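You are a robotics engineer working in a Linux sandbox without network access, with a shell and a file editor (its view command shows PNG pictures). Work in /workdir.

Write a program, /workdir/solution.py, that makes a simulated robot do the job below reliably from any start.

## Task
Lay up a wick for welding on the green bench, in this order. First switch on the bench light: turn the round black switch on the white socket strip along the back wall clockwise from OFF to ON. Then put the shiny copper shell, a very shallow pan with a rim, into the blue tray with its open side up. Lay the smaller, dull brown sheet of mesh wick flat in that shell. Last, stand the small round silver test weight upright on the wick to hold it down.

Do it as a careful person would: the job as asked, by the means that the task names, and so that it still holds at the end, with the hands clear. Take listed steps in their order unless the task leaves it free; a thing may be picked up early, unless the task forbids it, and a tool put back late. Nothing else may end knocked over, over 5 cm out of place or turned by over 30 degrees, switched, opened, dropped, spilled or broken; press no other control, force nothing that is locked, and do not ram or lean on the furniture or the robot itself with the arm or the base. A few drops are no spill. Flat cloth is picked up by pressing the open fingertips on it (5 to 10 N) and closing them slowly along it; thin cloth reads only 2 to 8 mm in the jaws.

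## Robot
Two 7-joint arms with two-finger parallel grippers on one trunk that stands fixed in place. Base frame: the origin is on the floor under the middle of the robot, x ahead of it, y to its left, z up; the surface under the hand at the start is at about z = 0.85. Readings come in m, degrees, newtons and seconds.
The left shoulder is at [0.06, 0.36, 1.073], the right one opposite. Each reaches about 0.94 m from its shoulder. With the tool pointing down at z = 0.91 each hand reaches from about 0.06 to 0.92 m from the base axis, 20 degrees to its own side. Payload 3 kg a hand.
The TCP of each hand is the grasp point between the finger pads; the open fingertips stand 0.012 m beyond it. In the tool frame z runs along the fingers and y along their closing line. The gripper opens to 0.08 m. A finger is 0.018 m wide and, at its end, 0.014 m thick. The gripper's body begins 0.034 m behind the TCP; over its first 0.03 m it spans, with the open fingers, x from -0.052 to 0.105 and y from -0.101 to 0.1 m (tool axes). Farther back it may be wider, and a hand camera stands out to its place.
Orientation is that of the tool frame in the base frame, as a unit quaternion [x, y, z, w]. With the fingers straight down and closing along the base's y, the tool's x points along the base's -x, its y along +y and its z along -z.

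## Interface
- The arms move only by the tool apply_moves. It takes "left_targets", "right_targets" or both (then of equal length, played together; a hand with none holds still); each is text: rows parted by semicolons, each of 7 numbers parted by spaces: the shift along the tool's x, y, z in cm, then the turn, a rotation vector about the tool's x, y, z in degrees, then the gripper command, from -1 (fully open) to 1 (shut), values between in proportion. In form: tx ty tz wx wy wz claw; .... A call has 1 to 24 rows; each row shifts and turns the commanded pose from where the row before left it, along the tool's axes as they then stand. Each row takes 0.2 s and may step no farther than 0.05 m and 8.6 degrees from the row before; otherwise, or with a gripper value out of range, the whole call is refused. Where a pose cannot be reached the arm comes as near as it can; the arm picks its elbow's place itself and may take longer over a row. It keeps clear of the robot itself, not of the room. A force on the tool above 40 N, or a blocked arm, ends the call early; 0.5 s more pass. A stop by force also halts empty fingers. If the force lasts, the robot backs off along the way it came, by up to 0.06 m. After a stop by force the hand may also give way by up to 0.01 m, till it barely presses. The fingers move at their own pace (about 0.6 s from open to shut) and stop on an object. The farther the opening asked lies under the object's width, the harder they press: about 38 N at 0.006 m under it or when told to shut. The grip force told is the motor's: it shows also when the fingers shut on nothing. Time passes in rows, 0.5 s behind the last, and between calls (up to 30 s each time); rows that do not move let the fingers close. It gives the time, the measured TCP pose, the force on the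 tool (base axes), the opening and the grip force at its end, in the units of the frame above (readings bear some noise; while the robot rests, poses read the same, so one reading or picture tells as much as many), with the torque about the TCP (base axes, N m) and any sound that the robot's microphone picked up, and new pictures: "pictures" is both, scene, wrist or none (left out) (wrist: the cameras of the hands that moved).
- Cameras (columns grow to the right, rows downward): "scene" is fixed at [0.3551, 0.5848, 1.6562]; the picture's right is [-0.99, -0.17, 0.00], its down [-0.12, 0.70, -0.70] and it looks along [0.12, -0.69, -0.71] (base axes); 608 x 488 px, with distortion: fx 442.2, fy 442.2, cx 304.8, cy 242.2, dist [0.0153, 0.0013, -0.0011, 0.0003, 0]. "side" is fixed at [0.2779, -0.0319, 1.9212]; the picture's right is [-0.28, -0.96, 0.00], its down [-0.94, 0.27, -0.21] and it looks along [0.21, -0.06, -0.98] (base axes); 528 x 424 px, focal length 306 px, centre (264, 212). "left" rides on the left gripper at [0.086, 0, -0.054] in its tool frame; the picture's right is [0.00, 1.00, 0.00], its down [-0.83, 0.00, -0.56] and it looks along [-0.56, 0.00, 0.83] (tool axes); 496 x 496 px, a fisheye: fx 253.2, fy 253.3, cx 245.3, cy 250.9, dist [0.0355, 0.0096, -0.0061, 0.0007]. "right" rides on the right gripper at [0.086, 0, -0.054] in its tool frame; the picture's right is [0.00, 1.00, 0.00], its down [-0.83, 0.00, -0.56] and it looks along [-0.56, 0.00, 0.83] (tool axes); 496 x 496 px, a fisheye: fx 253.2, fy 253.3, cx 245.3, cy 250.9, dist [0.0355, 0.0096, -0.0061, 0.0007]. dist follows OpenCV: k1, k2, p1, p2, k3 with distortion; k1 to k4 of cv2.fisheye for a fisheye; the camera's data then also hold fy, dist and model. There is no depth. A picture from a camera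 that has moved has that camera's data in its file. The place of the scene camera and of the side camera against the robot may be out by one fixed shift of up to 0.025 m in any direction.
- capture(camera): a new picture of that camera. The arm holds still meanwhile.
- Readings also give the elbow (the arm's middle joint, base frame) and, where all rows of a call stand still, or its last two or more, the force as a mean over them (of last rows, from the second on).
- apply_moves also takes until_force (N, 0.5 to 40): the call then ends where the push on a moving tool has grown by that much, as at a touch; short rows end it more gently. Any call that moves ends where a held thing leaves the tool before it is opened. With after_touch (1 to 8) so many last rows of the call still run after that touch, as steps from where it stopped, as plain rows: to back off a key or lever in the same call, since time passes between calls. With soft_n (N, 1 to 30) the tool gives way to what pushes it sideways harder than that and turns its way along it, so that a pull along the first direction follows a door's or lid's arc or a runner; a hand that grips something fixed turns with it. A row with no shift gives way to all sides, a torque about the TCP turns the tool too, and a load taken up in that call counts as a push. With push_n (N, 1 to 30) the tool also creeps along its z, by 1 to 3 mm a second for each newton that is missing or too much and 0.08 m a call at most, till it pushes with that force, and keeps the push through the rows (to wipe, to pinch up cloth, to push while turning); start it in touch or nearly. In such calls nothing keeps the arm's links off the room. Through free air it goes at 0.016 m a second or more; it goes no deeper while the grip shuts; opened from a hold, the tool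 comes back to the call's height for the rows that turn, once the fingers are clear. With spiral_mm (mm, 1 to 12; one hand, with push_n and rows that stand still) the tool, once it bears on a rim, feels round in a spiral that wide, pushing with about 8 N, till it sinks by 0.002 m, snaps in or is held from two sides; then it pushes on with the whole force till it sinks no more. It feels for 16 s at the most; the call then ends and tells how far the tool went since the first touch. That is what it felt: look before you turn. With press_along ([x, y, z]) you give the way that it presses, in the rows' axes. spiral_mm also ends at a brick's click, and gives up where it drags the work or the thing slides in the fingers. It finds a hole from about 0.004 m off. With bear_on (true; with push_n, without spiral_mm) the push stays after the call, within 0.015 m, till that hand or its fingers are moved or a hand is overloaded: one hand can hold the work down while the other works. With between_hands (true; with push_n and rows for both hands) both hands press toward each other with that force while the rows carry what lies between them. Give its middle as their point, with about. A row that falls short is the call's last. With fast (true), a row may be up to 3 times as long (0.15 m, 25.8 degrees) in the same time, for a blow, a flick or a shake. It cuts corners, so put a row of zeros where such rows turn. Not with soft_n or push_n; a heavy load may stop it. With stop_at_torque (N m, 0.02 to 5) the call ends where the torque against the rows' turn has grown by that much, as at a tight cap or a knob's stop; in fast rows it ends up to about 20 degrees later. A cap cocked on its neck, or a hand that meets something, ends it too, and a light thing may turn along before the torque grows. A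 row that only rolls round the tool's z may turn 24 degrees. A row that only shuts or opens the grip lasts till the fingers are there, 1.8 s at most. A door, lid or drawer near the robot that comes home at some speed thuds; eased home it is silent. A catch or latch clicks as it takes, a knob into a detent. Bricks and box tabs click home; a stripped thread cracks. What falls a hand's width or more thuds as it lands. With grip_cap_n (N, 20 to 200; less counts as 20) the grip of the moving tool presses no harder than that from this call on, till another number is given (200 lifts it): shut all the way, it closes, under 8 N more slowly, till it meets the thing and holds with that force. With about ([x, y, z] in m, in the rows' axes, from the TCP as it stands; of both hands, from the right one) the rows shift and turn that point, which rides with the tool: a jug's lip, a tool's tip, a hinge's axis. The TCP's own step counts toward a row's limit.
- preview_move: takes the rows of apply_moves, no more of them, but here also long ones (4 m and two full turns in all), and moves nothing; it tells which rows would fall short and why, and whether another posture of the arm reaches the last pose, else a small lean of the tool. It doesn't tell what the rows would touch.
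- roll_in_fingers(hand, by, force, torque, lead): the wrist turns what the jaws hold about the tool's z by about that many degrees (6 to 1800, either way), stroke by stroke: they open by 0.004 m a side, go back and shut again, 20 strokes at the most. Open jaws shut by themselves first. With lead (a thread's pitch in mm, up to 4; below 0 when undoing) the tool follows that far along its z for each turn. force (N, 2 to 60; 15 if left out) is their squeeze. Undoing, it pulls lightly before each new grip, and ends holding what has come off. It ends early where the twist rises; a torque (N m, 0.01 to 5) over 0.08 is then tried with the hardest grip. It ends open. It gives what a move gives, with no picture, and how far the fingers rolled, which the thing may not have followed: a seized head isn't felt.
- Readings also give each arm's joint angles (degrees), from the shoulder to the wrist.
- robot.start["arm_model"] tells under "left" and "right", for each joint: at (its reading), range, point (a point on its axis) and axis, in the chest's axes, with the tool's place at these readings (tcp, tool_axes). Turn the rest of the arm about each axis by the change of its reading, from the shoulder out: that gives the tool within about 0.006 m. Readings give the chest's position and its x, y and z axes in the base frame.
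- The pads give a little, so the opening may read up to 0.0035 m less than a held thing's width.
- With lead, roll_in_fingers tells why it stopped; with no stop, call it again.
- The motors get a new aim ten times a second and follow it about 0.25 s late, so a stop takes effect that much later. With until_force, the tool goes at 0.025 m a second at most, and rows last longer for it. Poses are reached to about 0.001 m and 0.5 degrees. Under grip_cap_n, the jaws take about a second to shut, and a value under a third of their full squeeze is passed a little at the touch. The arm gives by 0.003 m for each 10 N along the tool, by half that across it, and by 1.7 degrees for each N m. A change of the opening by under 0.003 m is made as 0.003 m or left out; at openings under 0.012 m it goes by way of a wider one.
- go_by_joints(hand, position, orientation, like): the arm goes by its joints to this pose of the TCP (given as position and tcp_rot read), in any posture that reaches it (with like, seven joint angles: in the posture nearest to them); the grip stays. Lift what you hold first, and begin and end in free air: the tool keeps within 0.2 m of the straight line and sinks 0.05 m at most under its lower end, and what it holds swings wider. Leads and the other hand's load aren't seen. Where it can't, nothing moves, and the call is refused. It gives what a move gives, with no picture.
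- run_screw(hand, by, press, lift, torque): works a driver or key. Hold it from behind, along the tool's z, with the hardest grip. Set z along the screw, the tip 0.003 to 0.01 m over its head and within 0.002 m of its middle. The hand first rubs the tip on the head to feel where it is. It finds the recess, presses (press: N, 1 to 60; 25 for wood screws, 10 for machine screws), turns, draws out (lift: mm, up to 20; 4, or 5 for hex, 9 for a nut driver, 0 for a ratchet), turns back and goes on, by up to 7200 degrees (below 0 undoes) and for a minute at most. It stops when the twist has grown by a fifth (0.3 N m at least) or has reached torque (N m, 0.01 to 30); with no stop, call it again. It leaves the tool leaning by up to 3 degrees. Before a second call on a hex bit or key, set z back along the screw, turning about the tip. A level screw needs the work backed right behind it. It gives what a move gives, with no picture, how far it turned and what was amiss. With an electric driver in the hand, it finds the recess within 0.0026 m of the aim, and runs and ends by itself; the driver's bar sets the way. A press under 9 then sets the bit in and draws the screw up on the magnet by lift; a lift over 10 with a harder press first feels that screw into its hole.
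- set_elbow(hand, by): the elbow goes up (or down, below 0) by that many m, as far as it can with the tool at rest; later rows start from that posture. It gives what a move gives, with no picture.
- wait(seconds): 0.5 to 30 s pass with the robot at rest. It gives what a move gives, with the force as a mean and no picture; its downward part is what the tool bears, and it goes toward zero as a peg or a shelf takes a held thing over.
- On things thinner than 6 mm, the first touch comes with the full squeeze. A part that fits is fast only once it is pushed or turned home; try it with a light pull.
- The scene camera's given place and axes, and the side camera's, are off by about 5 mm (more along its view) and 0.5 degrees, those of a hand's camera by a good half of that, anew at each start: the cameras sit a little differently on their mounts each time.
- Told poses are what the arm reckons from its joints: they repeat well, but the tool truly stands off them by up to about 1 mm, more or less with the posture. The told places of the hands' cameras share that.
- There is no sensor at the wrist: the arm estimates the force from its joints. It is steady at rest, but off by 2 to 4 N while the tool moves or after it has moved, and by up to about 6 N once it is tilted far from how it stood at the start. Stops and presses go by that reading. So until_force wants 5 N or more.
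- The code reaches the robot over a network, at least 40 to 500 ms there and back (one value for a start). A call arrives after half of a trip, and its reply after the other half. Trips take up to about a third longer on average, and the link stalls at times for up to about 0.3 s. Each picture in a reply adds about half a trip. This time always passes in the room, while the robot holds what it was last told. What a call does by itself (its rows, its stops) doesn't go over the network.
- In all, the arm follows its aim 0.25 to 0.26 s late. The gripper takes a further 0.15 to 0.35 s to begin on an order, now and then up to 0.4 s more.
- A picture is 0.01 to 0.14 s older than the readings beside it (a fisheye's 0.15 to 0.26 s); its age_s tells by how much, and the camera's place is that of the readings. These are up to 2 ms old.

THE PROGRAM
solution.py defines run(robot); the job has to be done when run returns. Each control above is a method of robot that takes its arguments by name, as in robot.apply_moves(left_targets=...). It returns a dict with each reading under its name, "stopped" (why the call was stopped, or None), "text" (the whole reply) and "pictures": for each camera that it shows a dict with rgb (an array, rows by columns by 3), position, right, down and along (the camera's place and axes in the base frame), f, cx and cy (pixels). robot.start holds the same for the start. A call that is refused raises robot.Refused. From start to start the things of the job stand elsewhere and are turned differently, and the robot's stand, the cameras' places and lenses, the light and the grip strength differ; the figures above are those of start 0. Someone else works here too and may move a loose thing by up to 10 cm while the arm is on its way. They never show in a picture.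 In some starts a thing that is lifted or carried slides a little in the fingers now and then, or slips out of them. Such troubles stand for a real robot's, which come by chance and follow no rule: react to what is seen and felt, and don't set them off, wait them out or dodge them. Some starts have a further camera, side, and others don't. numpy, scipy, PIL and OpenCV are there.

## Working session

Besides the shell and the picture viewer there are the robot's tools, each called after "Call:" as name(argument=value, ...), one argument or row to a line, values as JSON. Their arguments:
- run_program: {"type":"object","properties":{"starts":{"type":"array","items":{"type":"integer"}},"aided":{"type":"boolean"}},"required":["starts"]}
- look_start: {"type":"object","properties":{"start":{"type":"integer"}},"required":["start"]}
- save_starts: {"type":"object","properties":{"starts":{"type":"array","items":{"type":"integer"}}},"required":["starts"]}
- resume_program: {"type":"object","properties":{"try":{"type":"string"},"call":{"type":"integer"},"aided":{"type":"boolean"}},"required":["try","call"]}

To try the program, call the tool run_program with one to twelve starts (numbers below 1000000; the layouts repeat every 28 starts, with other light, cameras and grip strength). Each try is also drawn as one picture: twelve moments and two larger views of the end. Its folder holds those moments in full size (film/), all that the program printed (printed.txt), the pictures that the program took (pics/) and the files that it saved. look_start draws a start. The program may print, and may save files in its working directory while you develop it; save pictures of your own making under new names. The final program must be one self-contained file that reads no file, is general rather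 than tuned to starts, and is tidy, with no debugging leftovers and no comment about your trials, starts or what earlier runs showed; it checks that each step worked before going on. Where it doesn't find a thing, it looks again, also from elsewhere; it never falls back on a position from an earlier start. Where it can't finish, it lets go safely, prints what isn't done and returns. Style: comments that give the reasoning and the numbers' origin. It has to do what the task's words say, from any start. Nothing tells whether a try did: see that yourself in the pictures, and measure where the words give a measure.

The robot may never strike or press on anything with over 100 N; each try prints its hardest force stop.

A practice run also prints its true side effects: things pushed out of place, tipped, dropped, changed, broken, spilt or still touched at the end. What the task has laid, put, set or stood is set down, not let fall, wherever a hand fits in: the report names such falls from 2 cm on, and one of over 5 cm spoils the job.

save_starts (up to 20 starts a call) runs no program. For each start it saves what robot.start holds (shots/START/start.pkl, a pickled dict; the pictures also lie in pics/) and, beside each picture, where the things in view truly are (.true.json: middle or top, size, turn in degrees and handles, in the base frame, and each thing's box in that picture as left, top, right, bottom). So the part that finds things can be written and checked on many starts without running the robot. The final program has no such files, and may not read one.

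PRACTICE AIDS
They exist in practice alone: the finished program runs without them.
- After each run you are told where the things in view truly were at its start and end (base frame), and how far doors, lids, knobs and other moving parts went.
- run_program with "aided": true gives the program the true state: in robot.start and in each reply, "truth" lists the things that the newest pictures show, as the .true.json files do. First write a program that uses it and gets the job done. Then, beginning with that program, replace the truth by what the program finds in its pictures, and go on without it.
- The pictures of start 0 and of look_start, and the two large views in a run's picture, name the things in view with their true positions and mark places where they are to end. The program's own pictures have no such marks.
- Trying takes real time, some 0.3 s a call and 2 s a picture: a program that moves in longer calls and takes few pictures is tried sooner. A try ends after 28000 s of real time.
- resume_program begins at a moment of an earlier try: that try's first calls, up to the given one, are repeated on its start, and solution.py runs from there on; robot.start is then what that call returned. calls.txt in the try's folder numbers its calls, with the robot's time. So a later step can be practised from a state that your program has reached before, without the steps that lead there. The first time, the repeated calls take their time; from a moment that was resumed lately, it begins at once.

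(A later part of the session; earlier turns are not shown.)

```bash
cd /workdir; cat src/e_arm.py src/g_bench.py
```

```text
# ---------------------------------------------------------------------------------------------- the arms

def straight(start, axes, end, end_axes, step):
    """Rows that lead the TCP along a straight line, by `step` a row."""
    shift = np.asarray(end) - start
    spin = Rotation.from_matrix(axes.T @ end_axes).as_rotvec(degrees=True)
    count = int(max(np.linalg.norm(shift) / step, np.linalg.norm(spin) / 8)) + 1
    frames = axes @ Rotation.from_rotvec(np.outer(np.arange(count) / count, spin), degrees=True).as_matrix()
    return [[*shift @ frame / count, *spin / count] for frame in frames]


def raised(pose, by):
    return pose + [0, 0, by, 0]


class Arm:
    """One arm with its gripper and wrist camera. A `pose` is x, y, z and yaw of the TCP, with the fingers down."""

    def __init__(self, robot, side):
        self.robot, self.side = robot, side
        self.sign = 1 if side == "right" else -1  # the left arm's joints count as the mirror image
        self.shoulder = np.array(robot.start["chest position"]) + [0.06, -0.36 * self.sign, 0]
        self.opening, self.load = OPEN, None  # the opening asked for, and the thing in the jaws
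        self.mount_error, self.pad_pictures = np.zeros(3), []
        self.tints = None
        self.read(robot.start)
        self.calibrate(robot.start["pictures"][side])

    def read(self, reply):
        self.position = np.array(reply[self.side + "_position"])
        self.axes = Rotation.from_quat(reply[self.side + "_tcp_rot"]).as_matrix()
        self.width, self.squeeze = reply[self.side + "_gripper_width"], reply[self.side + "_gripper_force"]
        return reply

    def call(self, control, **arguments):
        try:
            return self.read(control(**arguments))
        except self.robot.Refused as refusal:
            raise Trouble(f"a move of the {self.side} arm was refused: {refusal}") from None

    def calibrate(self, picture):
        """The camera sits up to 8 mm off its told place. The first pictures with open jaws tell how.

        They are averaged, so that the pads stand out even if one has something black behind it.
        """
        if self.width > OPEN - 0.0005 and len(self.pad_pictures) < 10:
            view = View(picture)
            self.pad_pictures.append(view.lightness())
            self.mount_error = view.find_mount_error(np.mean(self.pad_pictures, axis=0))

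    def picture(self):
        """A picture after a still row: pictures are 0.2 s old, and the arm must have been at rest by then."""
        picture = self.play([[0] * 6], pictures="wrist")["pictures"][self.side]
        self.calibrate(picture)
        return picture

    def view(self):
        picture = self.picture()
        return View(picture, self.mount_error)

    def bench_view(self):
        return BenchView(self.picture(), self)

    def bearing(self, place):
        return np.degrees(np.arctan2(place[1] - self.shoulder[1], place[0] - self.shoulder[0]))

    def reach(self, place):
        return np.hypot(place[0] - self.shoulder[0], place[1] - self.shoulder[1])

    def unwind(self, yaw, place):
        """Of the equal headings of the downward hand, the one in the middle turn of the last joint's range."""
        middle = self.bearing(place) + 45 * self.sign
        return middle + wrap(yaw - middle)

    def can_take(self, pose):
        twist = self.sign * (pose[3] - self.bearing(pose))  # the last joint gives it from -119 to 209
        return 0.17 < self.reach(pose) < 0.75 and -108 < twist < 198

    def strain(self, place, yaw):
        """How awkward a downward pose is, from 0 to about 1; infinite where the arm can't take it."""
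        yaw, reach = self.unwind(yaw, place), self.reach(place)
        if not all(self.can_take([*place[:3], yaw + spare]) for spare in (-5, 5)):
            return np.inf
        # Close to the shoulder the elbow is folded to its end, and the force estimate gets poor.
        return abs(yaw - self.bearing(place)) / 300 + ((reach - 0.47) / 0.4) ** 2 + 8 * max(0.35 - reach, 0)

    @property
    def yaw(self):
        return self.unwind(np.degrees(np.arctan2(-self.axes[0, 1], self.axes[1, 1])), self.position)

    @property
    def pose(self):
        return np.append(self.position, self.yaw)

    def play(self, rows, **options):
        """Plays rows of shift (m) and turn (degrees), 24 to a call, until they end or a call is stopped."""
        claw = 1 - 2 * self.opening / OPEN
        lines = [" ".join(f"{value:.4f}" for value in (*np.multiply(row[:3], 100), *row[3:], claw)) for row in rows]
        for first in range(0, len(lines), 24):
            options[self.side + "_targets"] = "; ".join(lines[first:first + 24])
            reply = self.call(self.robot.apply_moves, **options)
            if reply["stopped"]:
                break
        if self.load and (not self.holds(self.load) or "left the tool" in str(reply["stopped"])):
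            name, self.load = self.load.name, None
            raise Trouble(f"the {name} slipped out of the fingers")
        return reply

    def glide(self, position, axes=None, step=0.03, **options):
        rows = straight(self.position, self.axes, position, self.axes if axes is None else axes, step)
        return self.play(rows, **options)

    def jump(self, position, axes, like):
        """Goes through free air by the joints, ending in the posture nearest to `like`."""
        reply = self.call(self.robot.go_by_joints, hand=self.side, position=np.asarray(position, float).tolist(),
                          orientation=Rotation.from_matrix(axes).as_quat().tolist(), like=np.asarray(like, float).tolist())
        if reply["stopped"]:
            raise Trouble(f"the {self.side} arm was stopped: {reply['stopped']}")

    def hover(self, place, yaw, height=1.12):
        """Comes over a place, fingers down and elbow up, high above the welder's box."""
        bearing = self.sign * self.bearing(place)
        like = [bearing, -20, 0, 130, 0, 70, bearing - self.sign * self.unwind(yaw, place)]
        self.jump([place[0], place[1], height], stance(yaw), like)

    def rise(self):
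        if self.position[2] < 1.07:
            self.glide([*self.position[:2], 1.10])

    def park(self):
        self.hover(self.shoulder + [0.25, -0.18 * self.sign, 0], -20 * self.sign, 1.22)

    def follow(self, legs, **options):
        """Goes through (pose, step) pairs in one run. Tells whether it was stopped."""
        rows, last, axes = [], self.pose, self.axes
        for pose, step in legs:
            if np.linalg.norm(pose[:3] - last[:3]) > 1e-6:
                rows += straight(last[:3], axes, pose[:3], stance(pose[3]), step)
            else:  # rows that only roll may be longer; a leg of no length is a short rest
                count = int(abs(pose[3] - last[3]) / 20) + 1
                rows += [[0, 0, 0, 0, 0, (last[3] - pose[3]) / count]] * count
            last, axes = pose, stance(pose[3])
        return self.play(rows, **options)["stopped"]

    def go(self, pose, step=0.03, **options):
        """Glides to a pose and makes sure that it got there."""
        pose = np.append(pose[:3], self.yaw + wrap(pose[3] - self.yaw))
        if np.linalg.norm(self.position - pose[:3]) < 0.001 and abs(self.yaw - pose[3]) < 0.6:  # as near as it gets
            return
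        for _ in range(2):
            stopped = self.follow([(pose, step)], **options)
            if not stopped and np.linalg.norm(self.position - pose[:3]) < 0.003:
                return
        raise Trouble(f"the {self.side} hand didn't get where it was sent: {stopped}")

    def at_height(self, height):
        """The pose straight above or below the hand."""
        return raised(self.pose, height - self.position[2])

    def touch_down(self, pose):
        """Lowers the hand till something bears it, gently for the last 4 mm. Gives how far above `pose` that was."""
        pose = np.append(pose[:3], self.yaw + wrap(pose[3] - self.yaw))
        for _ in range(3):  # a stop that comes early may be the force estimate's noise
            height = self.position[2] - pose[2]
            legs = [(raised(pose, height), 0.005), (raised(pose, 0.004), 0.005)] if height > 0.006 else []
            stopped = self.follow([*legs, (raised(pose, -0.004), 0.0007)], until_force=5)
            if not stopped or self.position[2] - pose[2] < 0.0015 or height - (self.position[2] - pose[2]) < 0.002:
                break
        return self.position[2] - pose[2]

    def level_tips(self):
        """Touches down anew till both fingertips rest on the ground.

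        A slant of 0.2 degrees lets the higher one ride over a thin plate's edge. Pressing is no cure, since the
        pads then catch on the mat as they close.
        """
        pose = self.pose
        for _ in range(10):
            if abs(np.degrees(self.axes[2, 1])) < 0.1:
                return
            self.follow([(raised(pose, 0.005), 0.005)])
            self.touch_down(pose)
            self.play([[0] * 6])

    def open(self, width=OPEN):
        self.opening, self.load = min(width, OPEN), None
        self.play([[0] * 6])

    def shut(self, width, force):
        """Squeezes something of that width. On nothing, the jaws end plainly narrower."""
        self.opening = max(width - 0.012, 0)
        self.play([[0] * 6], grip_cap_n=force)

    def holds(self, load):
        return self.squeeze > 5 and -0.004 < self.width - load.span < 0.002  # the pads give by up to 3.5 mm


# ---------------------------------------------------------------------------------------------- the bench

# The spot welder is bolted to the bench, so it stands in a fixed place from the light switch:
# name, x from, x to, y from, y to (all from the switch's foot), height above the bench.
WELDER = [("box", -0.381, -0.138, -0.311, -0.089, 0.157), ("power knob", -0.410, -0.380, -0.220, -0.180, 0.080),
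          ("feet", -0.381, -0.138, -0.335, -0.062, 0.005), ("base plate", -0.390, -0.140, -0.520, -0.340, 0.050),
          ("head", -0.340, -0.140, -0.500, -0.380, 0.280), ("lever", -0.290, -0.230, -0.510, -0.460, 0.450)]
MAT_LOW, MAT_HIGH = np.array([-0.718, -0.60]), np.array([-0.22, 0.32])  # front and left edge, and as far as is searched
# Where the left hand looks over the bench from: x, y, z, yaw. The right hand takes the mirror image.
LOOKOUTS = [(0.38, 0.20, 1.12, 0), (0.29, 0.17, 1.08, 0), (0.33, 0.33, 1.10, 25), (0.47, 0.17, 1.10, -15), (0.40, 0.27, 1.22, 50)]
ROOMY = 0.012  # more room than this is worth no detour
CARRY = BENCH + TRAY.height + 0.012  # a carried thing's underside passes this high, just over the tray's rim


def hand_points(width, load=None):
    """Points on the underside of the gripper and its load, in tool axes, with the jaws at `width`."""
    profile = np.array([(0, TIP), (0.014, TIP), (0.016, -0.008), (0.040, -0.032)])  # outwards and up along a finger
    profile = np.vstack([np.linspace(a, b, 6) for a, b in zip(profile, profile[1:])])
    fingers = [(x, side * (width / 2 + out), z) for x in (-0.010, 0.010) for side in (-1, 1) for out, z in profile]
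    body = [(x, y, -0.034) for x in np.linspace(-0.03, 0.03, 5) for y in np.linspace(-0.101, 0.101, 15)]
    camera = [(x, y, -0.034) for x in (-0.052, 0.045, 0.06, 0.075, 0.09, 0.105) for y in (-0.02, 0, 0.02)]
    return np.array([*fingers, *body, *camera, *(load.outline() @ stance(0) if load else [])])


class Bench:
    """What stands where on the bench, as last seen."""

    def __init__(self, switch):
        self.low, self.high = switch[:2] + MAT_LOW, switch[:2] + MAT_HIGH
        self.welder = [Thing(name, "", x1 - x0, y1 - y0, height,
                             place=np.array([switch[0] + (x0 + x1) / 2, switch[1] + (y0 + y1) / 2, BENCH]))
                       for name, x0, x1, y0, y1, height in WELDER]
        self.things = {}

    def on_mat(self, points, from_welder=0.012):
        inside = np.all((self.low < points[..., :2]) & (points[..., :2] < self.high), axis=-1)
        return inside & np.all([part.outside(points) > from_welder for part in self.welder], axis=0)

    def obstacles(self, *apart):
        """Everything but the named things, with the tray as its four walls."""
        found = self.welder + [thing for name, thing in self.things.items() if name not in (*apart, "tray")]
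        tray = self.things["tray"]
        for side in (-1, 1):
            found += [replace(tray, length=TRAY_WALL, place=tray.place + tray.axes[:, 0] * side * (tray.length - TRAY_WALL) / 2),
                      replace(tray, width=TRAY_WALL, place=tray.place + tray.axes[:, 1] * side * (tray.width - TRAY_WALL) / 2)]
        return found

    def room(self, poses, points, *apart):
        """The room that tool points have in each of these poses."""
        poses = np.atleast_2d(poses)
        cloud = poses[:, None, :3] + points @ (turn("z", poses[:, 3]) @ stance(0)).transpose(0, 2, 1)
        # The welder is known to a few millimetres only, and its knob must not be brushed.
        return np.min([thing.distance(cloud).min(axis=1) - 0.005 * (thing in self.welder)
                       for thing in self.obstacles(*apart)], axis=0)

    def ground(self, thing):
        """The height of what a thing would lie on at its place."""
        tray, shell = self.things.get("tray"), self.things.get("shell")
        if tray is None or thing.name == "tray" or tray.outside(thing.place) > 0:
            return BENCH
        if shell is None or thing.name == "shell" or shell.outside(thing.place) > 0:
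            return TRAY_FLOOR
        return TRAY_FLOOR + SHELL.height + WICK.height * (thing.name == "weight")

    def note(self, thing):
        """Takes down a thing's new pose. The shell takes the wick along, once that lies in it."""
        shell, wick = self.things.get("shell"), self.things.get("wick")
        laden = thing.name == "shell" and shell and wick and self.in_place(WICK)
        self.things[thing.name] = replace(thing, place=np.append(thing.place[:2], self.ground(thing)))
        if laden:
            turned = wrap(thing.yaw - shell.yaw, 180)
            self.note(replace(wick, place=thing.place + turn("z", turned) @ (wick.place - shell.place), yaw=wick.yaw + turned))

    def in_place(self, kind):
        """Whether a thing, as last seen, is where the job wants it."""
        below, margin = {SHELL: ("tray", TRAY_WALL), WICK: ("shell", SHELL_RIM + 0.0005), WEIGHT: ("wick", 0.005)}[kind]
        thing = self.things[kind.name]
        return self.things[below].outside(thing.outline()).max() < -margin and not thing.toppled

    def leans(self, thing):
        """Whether a plate reaches over one of the tray's walls."""
        depth = self.things["tray"].outside(thing.outline())
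        return depth.min() < 0 and depth.max() > -TRAY_WALL

    def find(self, view, kind, near=None, foot=BENCH):
        """Searches a view for a thing, within 12 cm of `near` or all over the mat. Gives it, or None, and its score."""
        def search(low, high, foot):
            if kind is WEIGHT:  # the welder's fittings are of steel too
                return search_weight(view, low, high, foot, lambda points: self.on_mat(points, 0.028))
            return search_outline(view, kind, low, high, foot, self.on_mat)

        thing, score = search(self.low, self.high, foot) if near is None else search(near - 0.12, near + 0.12, foot)
        if self.ground(thing) != foot:
            thing, score = search(thing.place - 0.02, thing.place + 0.02, self.ground(thing))
        if kind is WEIGHT:
            return (thing if score > 0.5 else None), score
        thing, sides = fit_outline(view, thing, 0.018 if kind is TRAY else 0.006)
        # A wick's outline fits two sides of the shell, so a true find needs a third.
        return (thing if score > 0.68 and np.sort(sides)[1] > 0.3 else None), score

    def update(self, view, kind):
        """Looks for a known thing about where it was. Tells whether it was seen."""
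        place = self.things[kind.name].place
        thing, _ = self.find(view, kind, place, place[2])
        if thing:
            self.note(thing)
        return thing is not None

    def confirm(self, view, kind):
        """Measures a thing anew where only part of it may show well. Tells whether it is still there."""
        known, slack = self.things[kind.name], 0.012 if kind is TRAY else 0.006
        if kind is WEIGHT:
            thing, score = search_weight(view, known.place, known.place, known.place[2],
                                         lambda points: np.linalg.norm((points - known.place)[..., :2], axis=-1) < slack)
            seen = score > 0.3
        else:
            thing, sides = fit_outline(view, known, slack)
            seen = sides[:2].max() > 0.25 and sides[2:].max() > 0.1 and np.linalg.norm(thing.place - known.place) < slack
        if seen and not (known.toppled or thing.toppled):  # its outline is good only from straight above
            self.note(thing)
        return seen

    def update_on_shell(self, view):
        """Looks for the wick on the shell, from close by. Tells whether it is there."""
        shell = self.things["shell"]
        if np.linalg.norm(view.origin - shell.place) > 0.21 or not view.shows(shell):
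            return False
        wick, excess = search_on_shell(view, shell)
        seen = excess > 0.04 or not shows_pillars(view, shell)
        if seen:
            self.note(wick)
        return seen

    def update_leaning(self, view, kind):
        """Looks for a plate that has come to lie on the tray's wall, where its outline fits only roughly."""
        tray, other = self.things["tray"], self.things["wick" if kind is SHELL else "shell"]
        thing, score = search_outline(view, kind, tray.place[:2] - 0.17, tray.place[:2] + 0.17, BENCH + TRAY.height / 2,
                                      lambda points: (abs(tray.outside(points)) < 0.05) & (other.outside(points) > 0))
        seen = score > 0.4 and self.leans(thing)
        if seen:
            self.note(thing)
        return seen

    def spot(self, view, kind):
        """Looks for a thing that has been handled, and so may lie anyhow. Tells whether it was seen."""
        return (self.update(view, kind) or kind is WICK and self.update_on_shell(view)
                or kind is not WEIGHT and self.update_leaning(view, kind))

    def survey(self, arms, kinds):
        """Finds these things anew from high up, looking from more places for as long as one is missing or in doubt."""
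        scores = dict.fromkeys(kinds, 0)
        for arm in arms:
            arm.rise()
        for x, y, height, yaw in LOOKOUTS:
            views = []
            for arm in sorted(arms, key=lambda arm: -arm.sign * arm.position[1]):  # first the one that may be in the way
                arm.hover([x, -arm.sign * y], arm.sign * yaw, height)
                views.append(arm.bench_view())
            for kind in [kind for kind in kinds if scores[kind] < 0.65]:
                for thing, score in [self.find(view, kind) for view in views]:
                    if thing and score > scores[kind]:
                        scores[kind] = score
                        self.note(thing)
                if (not scores[kind] and kind in (SHELL, WICK) and kind.name in self.things
                        and any(self.spot(view, kind) for view in views)):
                    scores[kind] = 1
            if min(scores.values()) >= 0.65:
                break
        if not all(scores.values()):
            raise Trouble("not found: " + ", ".join(kind.name for kind in kinds if not scores[kind]))

    def route(self, arm, start, end, load):
        """Level poses that take a load from `start` to `end`: clear of everything, and over as little as may be."""
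        stops = [start[:3], end[:3], *plan_grid(self.low + 0.04, self.high, 0.05, start[2]).reshape(-1, 3)]
        stops.sort(key=lambda stop: np.linalg.norm(stop - start[:3]) + np.linalg.norm(stop - end[:3]))
        points, below, ways = hand_points(load.span, load), self.obstacles(load.name, "shell"), []
        for stop in stops:  # the hand turns at the stop
            corners = np.array([start, [*stop, start[3]], [*stop, end[3]], end])
            if not all(arm.can_take(corner) for corner in corners[1:3]):
                continue
            poses = np.vstack([np.linspace(a, b, 2 + int(np.linalg.norm((b - a) / [0.016, 0.016, 1, 8])))
                               for a, b in zip(corners, corners[1:])])
            room = self.room(poses, points, load.name)
            over = sum(np.sum(thing.outside(poses[:, :3]) < load.length / 2) for thing in below)
            if room.min() > 0.002:
                ways.append((len(poses) + 3 * over + 1000 * np.maximum(ROOMY - room, 0).sum(), corners))
            if len(ways) == 25:
                break
        if not ways:
            raise Trouble("no clear way across the bench")
        return min(ways, key=lambda way: way[0])[1]
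```

```bash
cd /workdir; sed -n 1,240p src/h_job.py
```

```text
# ---------------------------------------------------------------------------------------------- the job

SLIDING_JAWS = 0.016  # tips this far apart both fit on the wick, and can still turn it
SQUEEZE = {"shell": 20, "wick": 20, "weight": 40}  # N; the thin parts get the lightest grip there is
GRIP_HEIGHT = {"shell": TIP, "wick": TIP, "weight": 0.020}  # the TCP above the thing's underside
KINDS = {kind.name: kind for kind in (TRAY, SHELL, WICK, WEIGHT)}
LOOKING = BENCH + 0.085  # the TCP's height for a close look, with the fingertips well above the weight
# A toppled weight is gripped with the hand at the first pitch and let go at the second; each leaves the gripper's
# body 1 cm over the mat. It is then 20 degrees from upright, half of what it rights itself from.
RIGHTING_PITCHES = (68, 138)
ATTEMPTS = 45  # three moves do the job; the rest is for things that slip or are moved


def jaws(span):
    """The opening that a thing this wide is approached with: 7 mm of play on each side, twice the cameras' error."""
    return min(span + 0.014, OPEN)


def as_held(thing, pose):
    """A thing as the load of a hand in this pose. The jaws will centre and square it."""
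    along = (thing.place - pose[:3]) @ turn("z", pose[3])[:, 0]
    return replace(thing, place=np.array([along, 0, -GRIP_HEIGHT[thing.name]]), yaw=90 * round((thing.yaw - pose[3]) / 90))


def righting_points():
    """What hand and wrist sweep through while they stand the weight up, in the axes of the level hand."""
    wrist = list(itertools.product((-0.1, 0, 0.1), (-0.12, 0, 0.12), (-0.16, -0.26)))
    points = np.vstack([hand_points(jaws(TOPPLED.width)), wrist])
    return np.vstack([points @ stance(0, pitch).T @ stance(0) for pitch in np.linspace(*RIGHTING_PITCHES, 3)])


class Job:
    """Stacks the things. A `load` is a held thing, with its place and heading in the axes of the level hand."""

    def __init__(self, arms, bench):
        self.arms, self.bench = arms, bench
        self.arm, self.step = arms[0], SHELL  # the arm at work, and the thing whose turn it is
        self.aside = []  # places and headings for the weight while it can't go on the wick
        self.weight_home = bench.things["weight"].place
        self.tried = []  # arm and heading of each try since the last that worked, so that others get their turn

    # -- getting there

    def other(self, arm):
        return self.arms[arm is self.arms[0]]

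    def tries(self, arm, pose):
        return sum(arm is other and abs(wrap(pose[3] - yaw)) < 30 for other, yaw in self.tried)

    def strain(self, arm, pose):
        return arm.strain(pose, pose[3]) + 0.4 * self.tries(arm, pose)

    def travel(self, arm, pose, width):
        """Brings the empty hand to a pose: straight if that is near and clear, else from above.

        A large turn goes by way of above too, since that gives the arm a fresh posture.
        """
        self.arm, pose = arm, np.append(pose[:3], arm.unwind(pose[3], pose))
        way = np.linspace(arm.pose, pose, 12)
        near = arm.position[2] < 1.05 and np.linalg.norm(arm.position - pose[:3]) < 0.2 and abs(arm.yaw - pose[3]) < 35
        if not (near and all(map(arm.can_take, way)) and self.bench.room(way, hand_points(OPEN)).min() > 0.005):
            for each in self.arms:
                each.rise()
            self.other(arm).park()
            arm.hover(pose, pose[3])
        arm.opening = width
        arm.go(pose)

    def stand_back(self, pose, points, *apart):
        """The pose up to 6 cm behind this one from which the camera looks straight down past the fingers."""
        for back in (0.06, 0.045, 0.03, 0.015, 0):
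            behind = pose - np.append(back * stance(pose[3])[:, 0], 0)
            room = self.bench.room(np.linspace(pose, behind, 4), points, *apart).min()
            if room > 0.008 and self.arm.strain(behind, pose[3]) < np.inf:
                break
        return behind

    def look_at(self, place, height):
        """A view from right above a place, with as little moving as may be."""
        points, ways = hand_points(OPEN), []
        for arm, turned, back in itertools.product(self.arms, range(-180, 180, 15), (0.06, 0.03, 0)):
            yaw = arm.yaw + turned
            pose = np.array([*(place - back * stance(yaw)[:, 0])[:2], height, yaw])
            if self.bench.room(pose, points)[0] > 0.008:
                price = 0.3 * self.strain(arm, pose) + (arm is not self.arm) + abs(turned) / 180 - 10 * back
                ways.append((price, arm, pose))
        price, arm, pose = min(ways, key=lambda way: way[0], default=(np.inf,) * 3)
        if price == np.inf:
            raise Trouble("there is no room for a close look")
        self.travel(arm, pose, OPEN)
        return arm.bench_view()

    # -- taking

    def goes_on_stack(self, thing):
        return thing.name == self.step.name and not thing.toppled

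    def goals(self, thing):
        """Places and headings for a thing, each with a price."""
        tray, shell = self.bench.things["tray"], self.bench.things["shell"]
        if thing.name == "shell":  # square to the tray, near its middle
            return [(tray.place + tray.axes @ [x, y, TRAY_FLOOR - BENCH], tray.yaw + yaw, 0.05 * np.hypot(x, y))
                    for x in (0, -0.02, 0.02, -0.04, 0.04) for y in (0, -0.012, 0.012) for yaw in range(0, 360, 90)]
        if thing.name == "wick":
            return [(shell.place + shell.height * UP, shell.yaw + yaw, 0) for yaw in (0, 180)]
        if thing.toppled:
            return self.aside
        place = shell.place + (shell.height + WICK.height) * UP if self.goes_on_stack(thing) else self.weight_home
        return [(place, shell.yaw + yaw, 0) for yaw in range(0, 360, 15)]

    def room_to_grip(self, thing, pose):
        """The room that the gripper has round a thing, both open and shut."""
        span = as_held(thing, pose).span
        return self.bench.room(pose, np.vstack([hand_points(span), hand_points(jaws(span))]), thing.name)[0]

    def best_grip(self, thing):
        """The best way to grip a thing, as the room round the gripper, the arm and the pose."""
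        if thing.toppled:  # across it, or end to end
            turns, shifts = range(0, 360, 90), (0, -0.005, 0.005)
        elif thing.name == "weight":
            turns, shifts = range(0, 360, 15), [0]
        else:  # across the short side; off the middle if something is in the way
            turns, shifts = (0, 180), (0, -0.01, 0.01, -0.02, 0.02)
        goals = [(place, heading) for place, heading, price in self.goals(thing) if price == 0]
        ways = []
        for turned, shift in itertools.product(turns, shifts):
            yaw = thing.yaw + turned
            pose = np.append(thing.place + shift * stance(yaw)[:, 0] + GRIP_HEIGHT[thing.name] * UP, yaw)
            room = min(self.room_to_grip(thing, pose), ROOMY)
            for arm in self.arms:
                strain = self.strain(arm, pose) + min(
                    arm.strain(place, heading + turned) + abs(arm.unwind(heading + turned, place) - arm.unwind(yaw, pose)) / 300
                    for place, heading in goals)
                ways.append((0.002 * strain + 0.15 * abs(shift) - room, room, arm, pose))
        price, *way = min(ways, key=lambda way: way[0])
        return way if price < np.inf else (-np.inf, None, None)

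    def approach(self, kind, arm, pose):
        """Brings the open jaws round a thing. They come down in stages, and it is measured anew at each."""
        bench, thing = self.bench, self.bench.things[kind.name]
        self.tried.append((arm, pose[3]))
        self.travel(arm, raised(pose, 0.10), jaws(as_held(thing, pose).span))
        for height in (0.04, 0) if kind is WEIGHT else (0.04, 0.008, 0):  # from lower down, its top is seen edge-on
            view, first = arm.bench_view(), height == 0.04
            for other in (TRAY, WEIGHT) if first else ():
                known = bench.things[other.name]
                if other is not kind and view.shows(known) and known.outside(arm.position) < 0.15:
                    bench.update(view, other)
            seen = bench.confirm(view, kind) if kind is WEIGHT and (thing.toppled or not first) else bench.update(view, kind)
            before, thing = thing, bench.things[kind.name]
            turned = wrap(thing.yaw - before.yaw, 180)
            pose = np.append(thing.place + turn("z", turned) @ (pose[:3] - before.place), pose[3] + turned)
            if (not seen or thing.toppled != before.toppled or abs(turned) > 6 or self.room_to_grip(thing, pose) < 0
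                    or np.linalg.norm(thing.place - before.place) > (0.015 if first else 0.007)):
                raise Trouble(f"the {kind.name} isn't where it was seen")
            arm.go(raised(pose, arm.position[2] - pose[2]))
            if first:
                arm.go(raised(pose, height))
            elif height or kind is WEIGHT:
                arm.go(raised(pose, height), step=0.01, until_force=8)
        if kind is not WEIGHT:  # thin things are gripped with the tips on the ground
            if abs(arm.touch_down(pose)) > 0.0025:
                raise Trouble(f"the fingertips didn't reach the ground beside the {kind.name}")
            if not bench.update(arm.bench_view(), kind) or np.linalg.norm(bench.things[kind.name].place - thing.place) > 0.003:
                raise Trouble(f"the {kind.name} isn't between the fingers")
            arm.level_tips()

    def grip(self, load):
        arm = self.arm
        arm.shut(load.span, SQUEEZE[load.name])
        if not arm.holds(load):
            arm.opening = arm.width  # the tips may stand on it, so they are lifted before they part
            arm.glide(arm.position + 0.006 * UP)
            arm.open(jaws(load.span))
            raise Trouble(f"the jaws didn't close on the {load.name}")
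        arm.load = load

    # -- carrying and setting down

    def in_room(self, load):
        """A load as it stands in the room."""
        return replace(load, place=self.arm.position + turn("z", self.arm.yaw) @ load.place, yaw=self.arm.yaw + load.yaw)

    def view_past(self, load):
        """A view of what lies under the load."""
        view = self.arm.bench_view()
        view.hide(self.in_room(load))
        return view

    def setting_pose(self, load):
        """The pose in which the load stands where it belongs."""
        arm, points, ways = self.arm, hand_points(jaws(load.span), load), []
        for place, heading, price in self.goals(load):
            yaw = heading - load.yaw
            position = place - turn("z", yaw) @ load.place
            pose = np.append(position, arm.unwind(yaw, position))
            room = self.bench.room(pose, points, "shell", "wick", load.name)[0]
            # The hand comes to this place twice more, so it is worth some way to keep far from the welder.
            welder = min(min(part.outside(position) for part in self.bench.welder[:2]), 0.15)
            price += 0.002 * arm.strain(position, yaw) + 0.00003 * abs(pose[3] - arm.yaw) - 0.1 * welder
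            if room > 0.002 and price < np.inf:
                ways.append((price - min(room, ROOMY) - 0.004 * self.is_over(pose), pose))
        if not ways:
            raise Trouble(f"there is no room to set the {load.name} down")
        return min(ways, key=lambda way: way[0])[1]

    def is_over(self, pose):
        return np.linalg.norm(pose[:2] - self.arm.position[:2]) < 0.008 and abs(pose[3] - self.arm.yaw) < 5

    def way_over(self, load, pose):
        """The legs that lift the load and carry it, level and round whatever is in the way, to over a pose."""
        start = self.arm.at_height(CARRY - load.place[2])
        corners = self.bench.route(self.arm, start, raised(pose, start[2] - pose[2]), load)
        return [(start, 0.015), *((corner, 0.04) for corner in corners)]

    def carry(self, legs):
        stopped = self.arm.follow(legs)
        if stopped:
            raise Trouble(f"the {self.arm.side} hand was stopped on its way: {stopped}")

    def aim(self, load):
        """Measures what the load goes on, and follows it if it has been moved. Gives the setting pose."""
        arm, bench = self.arm, self.bench
        below = TRAY if load.name == "shell" else SHELL
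        for _ in range(3):
            if self.goes_on_stack(load) and not bench.confirm(self.view_past(load), below):
                arm.go(self.stand_back(arm.pose, hand_points(load.span, load), load.name))
                view = self.view_past(load)
                bench.update(view, TRAY)
                if not bench.update(view, below):
                    raise Trouble(f"the {below.name} isn't where it was seen")
            pose = self.setting_pose(load)
            if self.is_over(pose):
                return pose
            self.carry(self.way_over(load, pose))
        raise Trouble(f"the {load.name} couldn't be brought over its place")

    def move(self, kind):
        """Takes a thing to its place. If that goes wrong while it is held, it is put back where it lay."""
        room, arm, pose = self.best_grip(self.bench.things[kind.name])
```

```bash
cd /workdir; sed -n 241,460p src/h_job.py; cat src/z_dbg.py dev/wrap.py dev/off.py dev/x_drop.py dev/x_topple.py
```

```text
        if room < 0:
            raise Trouble(f"there is no room to get at the {kind.name}")
        self.approach(kind, arm, pose)
        source, load = arm.pose, as_held(self.bench.things[kind.name], arm.pose)
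        legs = self.way_over(load, self.setting_pose(load))
        self.grip(load)
        try:
            self.carry(legs)
            arm.touch_down(self.aim(load))
        except Trouble:
            if arm.load:
                try:
                    self.carry(self.way_over(load, source))
                finally:
                    if arm.load:
                        arm.touch_down(arm.at_height(source[2]))
            raise
        finally:
            self.bench.note(self.in_room(load))
            arm.open(load.span + 0.010)

    # -- putting right what has been dropped

    def slide(self, thing, place, yaw):
        """Slides a plate to a place and heading, under both fingertips."""
        bench, points, ways = self.bench, hand_points(SLIDING_JAWS), []
        turned = wrap(yaw - thing.yaw, 180)
        enough = 0.04 if bench.leans(thing) else ROOMY  # pressed near the wall that it leans on, it would push the tray
        for heading, x, y in itertools.product(range(0, 360, 15), (0, -0.01, 0.01, -0.02, 0.02), (0, -0.015, 0.015)):
            touch = thing.axes @ [x, y, thing.height + TIP]
            start = np.append(thing.place + touch, heading)
            end = np.append(np.append(place[:2], thing.place[2]) + turn("z", turned) @ touch, heading + turned)
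            if thing.outside(start[:3] + np.outer([-0.015, 0.015], stance(heading)[:, 1])).max() < -0.009:
                room = min(bench.room(np.linspace(start, end, 5), points, "shell", "wick").min(), enough)
                for arm in self.arms:
                    if arm.can_take([*end[:3], arm.unwind(heading, start) + turned]):
                        strain = self.strain(arm, start) + (arm is not self.arm) + abs(wrap(heading - arm.yaw)) / 180
                        ways.append((0.2 * np.hypot(x, y) + 0.002 * strain - room, room, arm, start, end))
        price, room, arm, start, end = min(ways, key=lambda way: way[0], default=(np.inf, 0, None, None, None))
        if price == np.inf or room < 0.002:
            raise Trouble(f"there is no room to slide the {thing.name}")
        self.tried.append((arm, start[3]))
        self.travel(arm, raised(start, LOOKING - start[2]), SLIDING_JAWS)
        arm.go(raised(start, 0.035), until_force=8)
        arm.touch_down(start)
        view = arm.bench_view()
        between = arm.position + plan_grid((-0.008, -0.004), (0.008, 0.004), 0.002, TIP) @ arm.axes.T
        if np.nanmean(view.sample(view.maps["copper"], between)) < 0.3:  # the bare tips would stick or take the tray along
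            raise Trouble(f"the {thing.name} isn't under the fingertips")
        arm.follow([(arm.pose + (end - start), 0.004)], push_n=4)
        bench.note(replace(thing, place=place, yaw=thing.yaw + turned))

    def clear_spot(self, thing):
        """The nearest place on the mat to which a plate can be slid, so that the gripper has room round it."""
        others = self.bench.welder + [other for name, other in self.bench.things.items() if name != thing.name]
        gaps = [min(other.outside(thing.outline()).min(), 0.002) for other in others]
        spots = []
        for length, heading in itertools.product((0.03, 0.05, 0.07, 0.09, 0.12), range(0, 360, 15)):
            way = [replace(thing, place=thing.place + turn("z", heading)[:, 0] * far) for far in np.arange(length, 0, -0.01)]
            rim = np.vstack([step.outline() for step in way])
            if (self.bench.on_mat(way[0].outline()).all() and all(other.outside(way[0].outline()).min() > 0.008 for other in others)
                    and all(other.outside(rim).min() > gap - 0.001 for other, gap in zip(others, gaps))):
                spots.append((min(self.best_grip(way[0])[0], ROOMY) - 0.05 * length, way[0].place))
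        if not spots:
            raise Trouble(f"there is no room to get at the {thing.name}")
        return max(spots, key=lambda spot: spot[0])[1]

    def righting_pose(self, arm, weight, spare=0.0):
        """The grip from which an arm can stand the toppled weight up, or None. The camera has to be over its knob."""
        pose = np.append(weight.place - 0.002 * weight.axes[:, 0] + GRIP_HEIGHT["weight"] * UP, weight.yaw + 180)
        # The arm can lean the hand any way at middling reach, except back to itself or toward the other shoulder.
        wrist = weight.place - 0.2 * weight.axes[:, 0]
        able = (abs(wrap(arm.sign * (pose[3] - arm.bearing(pose)) - 30)) < 100 and abs(arm.reach(pose) - 0.525) < 0.105 - spare
                and min(wrist[0] - 0.15, self.other(arm).reach(wrist) - 0.26) > spare)
        return pose if able and self.bench.room(pose, righting_points(), "weight")[0] > 0.006 + spare else None

    def lay_aside(self, weight):
        """Lays the toppled weight a hand's width away, or as near to that as it can be stood up."""
        places = plan_grid(self.bench.low + 0.07, self.bench.high - 0.03, 0.03, BENCH).reshape(-1, 3)
        places = sorted(places[self.bench.on_mat(places)], key=lambda place: abs(np.linalg.norm(place - weight.place) - 0.1))
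        spots = ((arm, replace(weight, place=place, yaw=arm.bearing(place) + 180 + arm.sign * twist))
                 for place in places for arm in self.arms for twist in (-45, 0, 60, 105))
        good = ((spot.place, spot.yaw, 0) for arm, spot in spots if self.righting_pose(arm, spot, 0.015) is not None)
        self.aside = list(itertools.islice(good, 20))
        if not self.aside:
            raise Trouble("there is no room to stand the weight up")
        self.move(WEIGHT)

    def stand_up(self):
        """Stands the toppled weight up. Where that can't be done or has failed, it first lays it somewhere better."""
        self.bench.update(self.look_at(self.bench.things["weight"].place, LOOKING), WEIGHT)
        weight = self.bench.things["weight"]
        if not weight.toppled:
            return
        ways = [(arm, self.righting_pose(arm, weight)) for arm in self.arms]
        ways = [(arm, pose) for arm, pose in ways if pose is not None and self.tries(arm, pose) < 2]
        if not ways:
            return self.lay_aside(weight)
        self.approach(WEIGHT, *ways[0])
        arm, behind = self.arm, GRIP_HEIGHT["weight"] - weight.height / 2  # how far the TCP is from the weight's axis
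        pivot, yaw, (first, last) = arm.position - behind * UP, arm.yaw, RIGHTING_PITCHES

        def lean(pitch, lift, **options):
            axes = stance(yaw, pitch)
            arm.glide(pivot + lift * UP - behind * axes[:, 2], axes, **options)
            if np.linalg.norm(arm.axes[:, 2] - axes[:, 2]) > np.radians(4):
                raise Trouble("the hand couldn't lean far enough")

        try:
            lean(first, 0)
            self.grip(replace(weight, yaw=0))
            lean(first, 0.015)
            lean(last, 0.015)
            lean(last, 0.006, step=0.001, until_force=10)  # the rim of its foot touches at a lift of 7 mm
            self.bench.note(replace(WEIGHT, place=pivot))
        finally:
            arm.open(jaws(weight.width))
            arm.glide([*arm.position[:2], LOOKING], stance(yaw), step=0.008)

    # -- checking and deciding

    def review(self, kind):
        """Lifts the hand off a thing, and sees where that has got to and whether the stack has been disturbed."""
        bench, arm = self.bench, self.arm
        if arm.position[2] < LOOKING - 0.005:
            arm.glide(arm.position + 0.02 * UP, step=0.005)
            arm.glide([*arm.position[:2], max(LOOKING, arm.position[2])])
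        place = bench.things[kind.name].place
        for middle, height in ((place, LOOKING), (place, LOOKING + 0.085), (bench.things["shell"].place, LOOKING)):
            try:
                view = self.look_at(middle, height)
            except Trouble as trouble:
                print(f"Looking for the {kind.name}:", trouble)
                continue
            for lower in (TRAY, SHELL):
                if lower is not kind and not bench.confirm(view, lower) and view.shows(bench.things[lower.name]):
                    bench.update(view, lower)
            if bench.spot(view, kind):
                if kind is WEIGHT and bench.in_place(WICK):
                    view.hide(bench.things["weight"])
                    bench.update_on_shell(view)
                return
        bench.survey(self.arms, [TRAY, kind])

    def next_step(self):
        """The first thing that the pictures don't show in its place."""
        return next((kind for kind in (SHELL, WICK, WEIGHT) if not self.bench.in_place(kind)), None)

    def next_action(self, kind):
        """What brings a step nearer: a thing to be moved, with the place and heading if it is to be slid."""
        bench = self.bench
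        tray, shell, wick, weight = (bench.things[name] for name in KINDS)
        if kind is WEIGHT or tray.outside(weight.place) < 0:
            return WEIGHT, None
        thing = bench.things[kind.name]
        stuck = bench.leans(thing) or self.best_grip(thing)[0] < 0.003
        if kind is WICK and shell.outside(wick.outline()).min() < -0.004:
            return WICK, (shell.place, shell.yaw)
        if kind is WICK and stuck and tray.outside(wick.place) < -TRAY_WALL / 2:  # each gets one half of the tray
            half = 0.052 * tray.axes[:, 0] * np.sign((wick.place - shell.place) @ tray.axes[:, 0])
            if np.linalg.norm((shell.place - tray.place + half)[:2]) > 0.01:
                return SHELL, (tray.place - half, tray.yaw)
            return WICK, (tray.place + half, tray.yaw)
        over_shell = np.append(shell.place + (shell.height + TIP) * UP, shell.yaw)
        cramped = bench.room([over_shell, over_shell + [0, 0, 0, 180]], hand_points(jaws(WICK.width)), "shell", "wick").max() < 0.004
        if tray.outside(shell.place) < -TRAY_WALL / 2 and (kind is SHELL or cramped):
            return SHELL, (tray.place, shell.yaw + wrap(tray.yaw - shell.yaw, 90))
        return kind, (self.clear_spot(thing), thing.yaw) if stuck else None

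    def lay_up(self):
        """Works at the first step that isn't done, and looks at the outcome, until all are."""
        for _ in range(ATTEMPTS):
            self.step = kind = self.next_step()
            if kind is None:
                return
            try:
                kind, goal = self.next_action(kind)
                if goal:
                    self.slide(self.bench.things[kind.name], *goal)
                elif self.bench.things[kind.name].toppled:
                    self.stand_up()
                else:
                    self.move(kind)
                self.tried = []
            except Trouble as trouble:
                print(f"With the {kind.name}:", trouble)
            self.review(kind)
            if kind is not self.step:
                self.review(self.step)
        if self.next_step():
            raise Trouble("too many tries have gone wrong")


def run(robot):
    arms = [Arm(robot, "left"), Arm(robot, "right")]
    steps = ["the light switched on", "the shell in the tray", "the wick in the shell", "the weight upright on the wick"]
    done, job = 0, None
    try:
        bench = Bench(switch_on(arms))
        done = 1
        bench.survey(arms, KINDS.values())
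        job = Job(arms, bench)
        job.lay_up()
    except Trouble as trouble:
        print("Giving up:", trouble)
    if job:
        done += (SHELL, WICK, WEIGHT, None).index(job.next_step())
    try:
        for arm in arms:
            arm.rise()
    except Trouble as trouble:
        print("Clearing the hands:", trouble)
    print("Not done: " + ", ".join(steps[done:]) if steps[done:] else "Done: " + ", ".join(steps))

_NM={'shell':'clean shell','wick':'mesh wick','tray':'wick tray','weight':'test weight'}
def _err(t):
    tt=T(_NM[t.name])
    return '' if not tt else f"err {((t.place[:2]-tt['centre'][:2])*1000).round(1)} z{(t.place[2]-tt['foot_top_z'][0])*1000:.1f} y{wrap(t.yaw-tt['yaw'],180):.1f} tilt{tt['tilt']} {'LYING' if t.toppled else ''}" if 'foot_top_z' in tt else '?'
_find=Bench.find
def _f(self,view,kind,near=None,foot=BENCH):
    t,s=_find(self,view,kind,near,foot); _say(f'      find {kind.name} {s:.2f}',*((t.place,round(t.yaw,1),_err(t)) if t else ())); return t,s
Bench.find=_f
_fit=fit_outline
def fit_outline(view,thing,slack):
    t,s=_fit(view,thing,slack); _say(f'        fit {t.name} {s}',_err(t)); return t,s
def _log(cls,name,fmt):
    f=getattr(cls,name)
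    def g(self,*a):
        r=f(self,*a); _say('    ',name,fmt(self,a,r)); return r
    setattr(cls,name,g)
_log(Bench,'update_on_shell',lambda s,a,r:f"{r} "+(f"{((s.things['wick'].place-s.things['shell'].place)@s.things['shell'].axes*1000).round(1)} {_err(s.things['wick'])}" if r else ''))
_log(Bench,'update_leaning',lambda s,a,r:f"{r} "+(_err(s.things[a[1].name]) if r else ''))
_log(Job,'next_action',lambda s,a,r:f"##### step {a[0].name}: {r[0].name} {r[1]}")
_log(Bench,'confirm',lambda s,a,r:f"{a[1].name} {r} "+_err(s.things[a[1].name]))
_log(Job,'aim',lambda s,a,r:f"{(a[0].place*1000).round(1)}")
_ja=Job.lay_up
def _lay(self):
    try: _ja(self)
    finally:
        s,w,g,t=(T(_NM[n]) for n in('shell','wick','weight','tray'))
        a=turn('z',s['yaw'])
        _print('END wick',((np.array(w['centre'])-s['centre'])@a*1000).round(1),'yaw',round(wrap(w['yaw']-s['yaw'],180)),'tilt',w['tilt'],'| weight',((np.array(g['centre'])-w['centre'])@a*1000).round(1),'tilt',g['tilt'],'| shell',((np.array(s['centre'])-t['centre'])@turn('z',t['yaw'])*1000).round(),s['tilt'])
Job.lay_up=_lay

# ------------------------------------------------------------------ dev wrapper
import pickle as _pk, time as _time
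np.set_printoptions(precision=4,suppress=True,linewidth=200)
_TR={}; _LOG=[]; _VERB=True
_OUT=None
def _say(*a):
    global _OUT
    _OUT=_OUT or open('trace.txt','w'); _print(*a,file=_OUT,flush=True)
import builtins; _print=builtins.print
def print(*a):
    if a[0] not in ('slid','touch'): _print(*a)
    _say('>>',*a)
def T(name): return _TR.get(name,{})
class _Proxy:
    def __init__(s,r):
        s._r=r; s.Refused=r.Refused; s.start=s._note('start',{},r.start)
    def _note(s,n,kw,rep):
        for t in rep.get('truth',[]) or []:
            if 'centre' in t: _TR[t['name']]=t
        d={k:v for k,v in rep.items() if k not in('pictures','arm_model')}; d['pics']=list(rep.get('pictures') or {}); d['call']=n; d['kw']=kw; d['known']=dict(_TR); _LOG.append(d)
        if _VERB and n not in('capture','start','preview_move'):
            h=kw.get('hand') or ('left' if 'left_targets' in kw else 'right')
            extra=[l[:90] for l in rep['text'].split('\n') if l and not l.startswith(('stops so far','pictures','left_','right_','chest','clock','left joints','right joints'))]
            _say(f"  [{len(_LOG)-1}] {rep['clock']:.0f} {n[:5]} {h[0]} {np.array(rep[h+'_position'])} F{np.round(rep[h+'_ft_force']).astype(int)} w{rep[h+'_gripper_width']:.4f} q{np.round(rep[h+'_joint angles']).astype(int)}",*extra)
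        return {k:v for k,v in rep.items() if k!='truth'}
    def __getattr__(s,n):
        f=getattr(s._r,n)
        return lambda **kw: s._note(n,kw,f(**kw))
_run=run
def run(robot):
    try: _run(_Proxy(robot))
    finally: _pk.dump(_LOG,open('log.pkl','wb'))
import sys; sys.path.insert(0,'/workdir/dev')
import numpy as np, cv2
import prog as P
P._say=lambda *a:None
from log import pics
from mont import mont
np.set_printoptions(precision=4,suppress=True,linewidth=200)
NM={'shell':'clean shell','wick':'mesh wick','tray':'wick tray','weight':'test weight'}
class FA(P.Arm):
    def __init__(s,side):
        s.side=side; s.mount_error=np.zeros(3); s.pad_pictures=[]; s.tints=None
def views(run,only=None):
    A={s:FA(s) for s in('left','right')}
    for side,e,p in pics(run):
        a=A[side]; a.read(e)
        for k in('position','right','down','along'): p[k]=np.array(p[k])
        a.calibrate(p)
        if e['i']>0 and a.axes[2,2]<-0.3 and (a.tints is not None or a.axes[2,2]<-0.99):
            if a.tints is None or only is None or e['i'] in only:
                v=P.BenchView(p,a); v.file=p['file']
                if only is None or e['i'] in only: yield e,a,v
def true(e,name):
    t=e['known'].get(NM[name])
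    k={'shell':P.SHELL,'wick':P.WICK,'tray':P.TRAY,'weight':P.WEIGHT}[name]
    return P.replace(k,place=np.array([*t['centre'][:2],t['foot_top_z'][0]]),yaw=t['yaw'])
def draw(v,things,zoom=3,box=None,img=None):
    im=cv2.resize(np.uint8(v.rgb if img is None else img),None,fx=zoom,fy=zoom,interpolation=cv2.INTER_CUBIC)
    for t,c in things:
        for h in(0,t.height):
            for q in v.project(t.outline()+h*P.UP): cv2.circle(im,tuple(np.round((q+.5)*zoom-.5).astype(int)),1,c,-1)
    if box: im=im[box[1]*zoom:box[3]*zoom,box[0]*zoom:box[2]*zoom]
    return im
# practice only: let the load go near the tray's wall
_DROPS=dict(shell=2,wick=3,weight=0)
_carry=Job.carry; _rng=None
def _c(self,legs):
    global _rng
    arm=self.arm; k=arm.load
    _rng=_rng or np.random.default_rng(int(abs(arm.position[0])*1e6))
    if k is None or _DROPS[k.name]<=0 or len(legs)<3 or not self.goes_on_stack(k): return _carry(self,legs)
    tray=self.bench.things['tray']
    d=_rng.uniform(-0.055,0.03) if k.name!="weight" else _rng.uniform(-0.025,0.015)
    if tray.outside(arm.position)<d: return _carry(self,legs)
    _DROPS[k.name]-=1
    out=[legs[0]]; done=False
    for (a,_),(b,st) in zip(legs,legs[1:]):
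        for p in np.linspace(a,b,60):
            if tray.outside(p[:3])<d: done=True; break
        out.append((p,st))
        if done: break
    _carry(self,out)
    arm.open(k.span+0.01); arm.play([[0]*6]*2)
    t=T(_NM[k.name]); _print('DROP',k.name,round(d*1000),'->',((np.array(t['centre'])-tray.place)@tray.axes*1000).round(),'tilt',t['tilt'],'call',len(_LOG))
    raise Trouble('dropped')
Job.carry=_c
# practice only: let the weight go while it moves, until it topples
_carry=Job.carry; _LEFT=[12]; _rng=None
def _c(self,legs):
    global _rng
    arm=self.arm; k=arm.load
    _rng=_rng or np.random.default_rng(int(abs(arm.position[0])*1e6))
    if k is None or k.name!='weight' or k.toppled or _LEFT[0]<=0 or len(legs)<3 or not self.goes_on_stack(k): return _carry(self,legs)
    _LEFT[0]-=1
    tray=self.bench.things['tray']
    _carry(self,legs)
    where=_rng.choice(['in','in','wall','out'])
    ax=_rng.integers(2); sg=_rng.choice([-1,1]); half=np.array([0.104,0.074,0])
    d=tray.axes[:,ax]*sg; o=tray.axes[:,1-ax]*_rng.uniform(-0.04,0.04)
    goal=tray.place+o+d*(half[ax]+{'in':-0.035,'wall':-0.009,'out':0.016}[where])
    if not self.bench.on_mat(goal+d*0.06,0.06) or goal[0]+d[0]*0.15<0.24: d=-d; goal=tray.place+o+d*(half[ax]-0.009)
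    goal[2]=arm.position[2]
    if self.bench.room(np.append(goal,arm.yaw),hand_points(0.05),'weight')[0]<0.008: goal[:2]=tray.place[:2]+o[:2]
    arm.go(np.append(goal,arm.yaw))
    yaw=arm.yaw
    arm.glide(arm.position+0.02*UP); arm.glide(arm.position,arm.axes@turn('y',-30 if where!='wall' else -12))
    arm.open(0.056); arm.play([[0]*6]*10); arm.glide(arm.position+0.02*UP,stance(yaw)); arm.picture()
    t=T('test weight'); _print('DROP',where,((np.array(t['centre'])-tray.place)@tray.axes*1000).round(),'tilt',t['tilt'],'yaw',round(wrap(t['yaw']-tray.yaw)),'call',len(_LOG)-1)
    if t['tilt']>20: _LEFT[0]-=6
    raise Trouble('dropped')
Job.carry=_c
```

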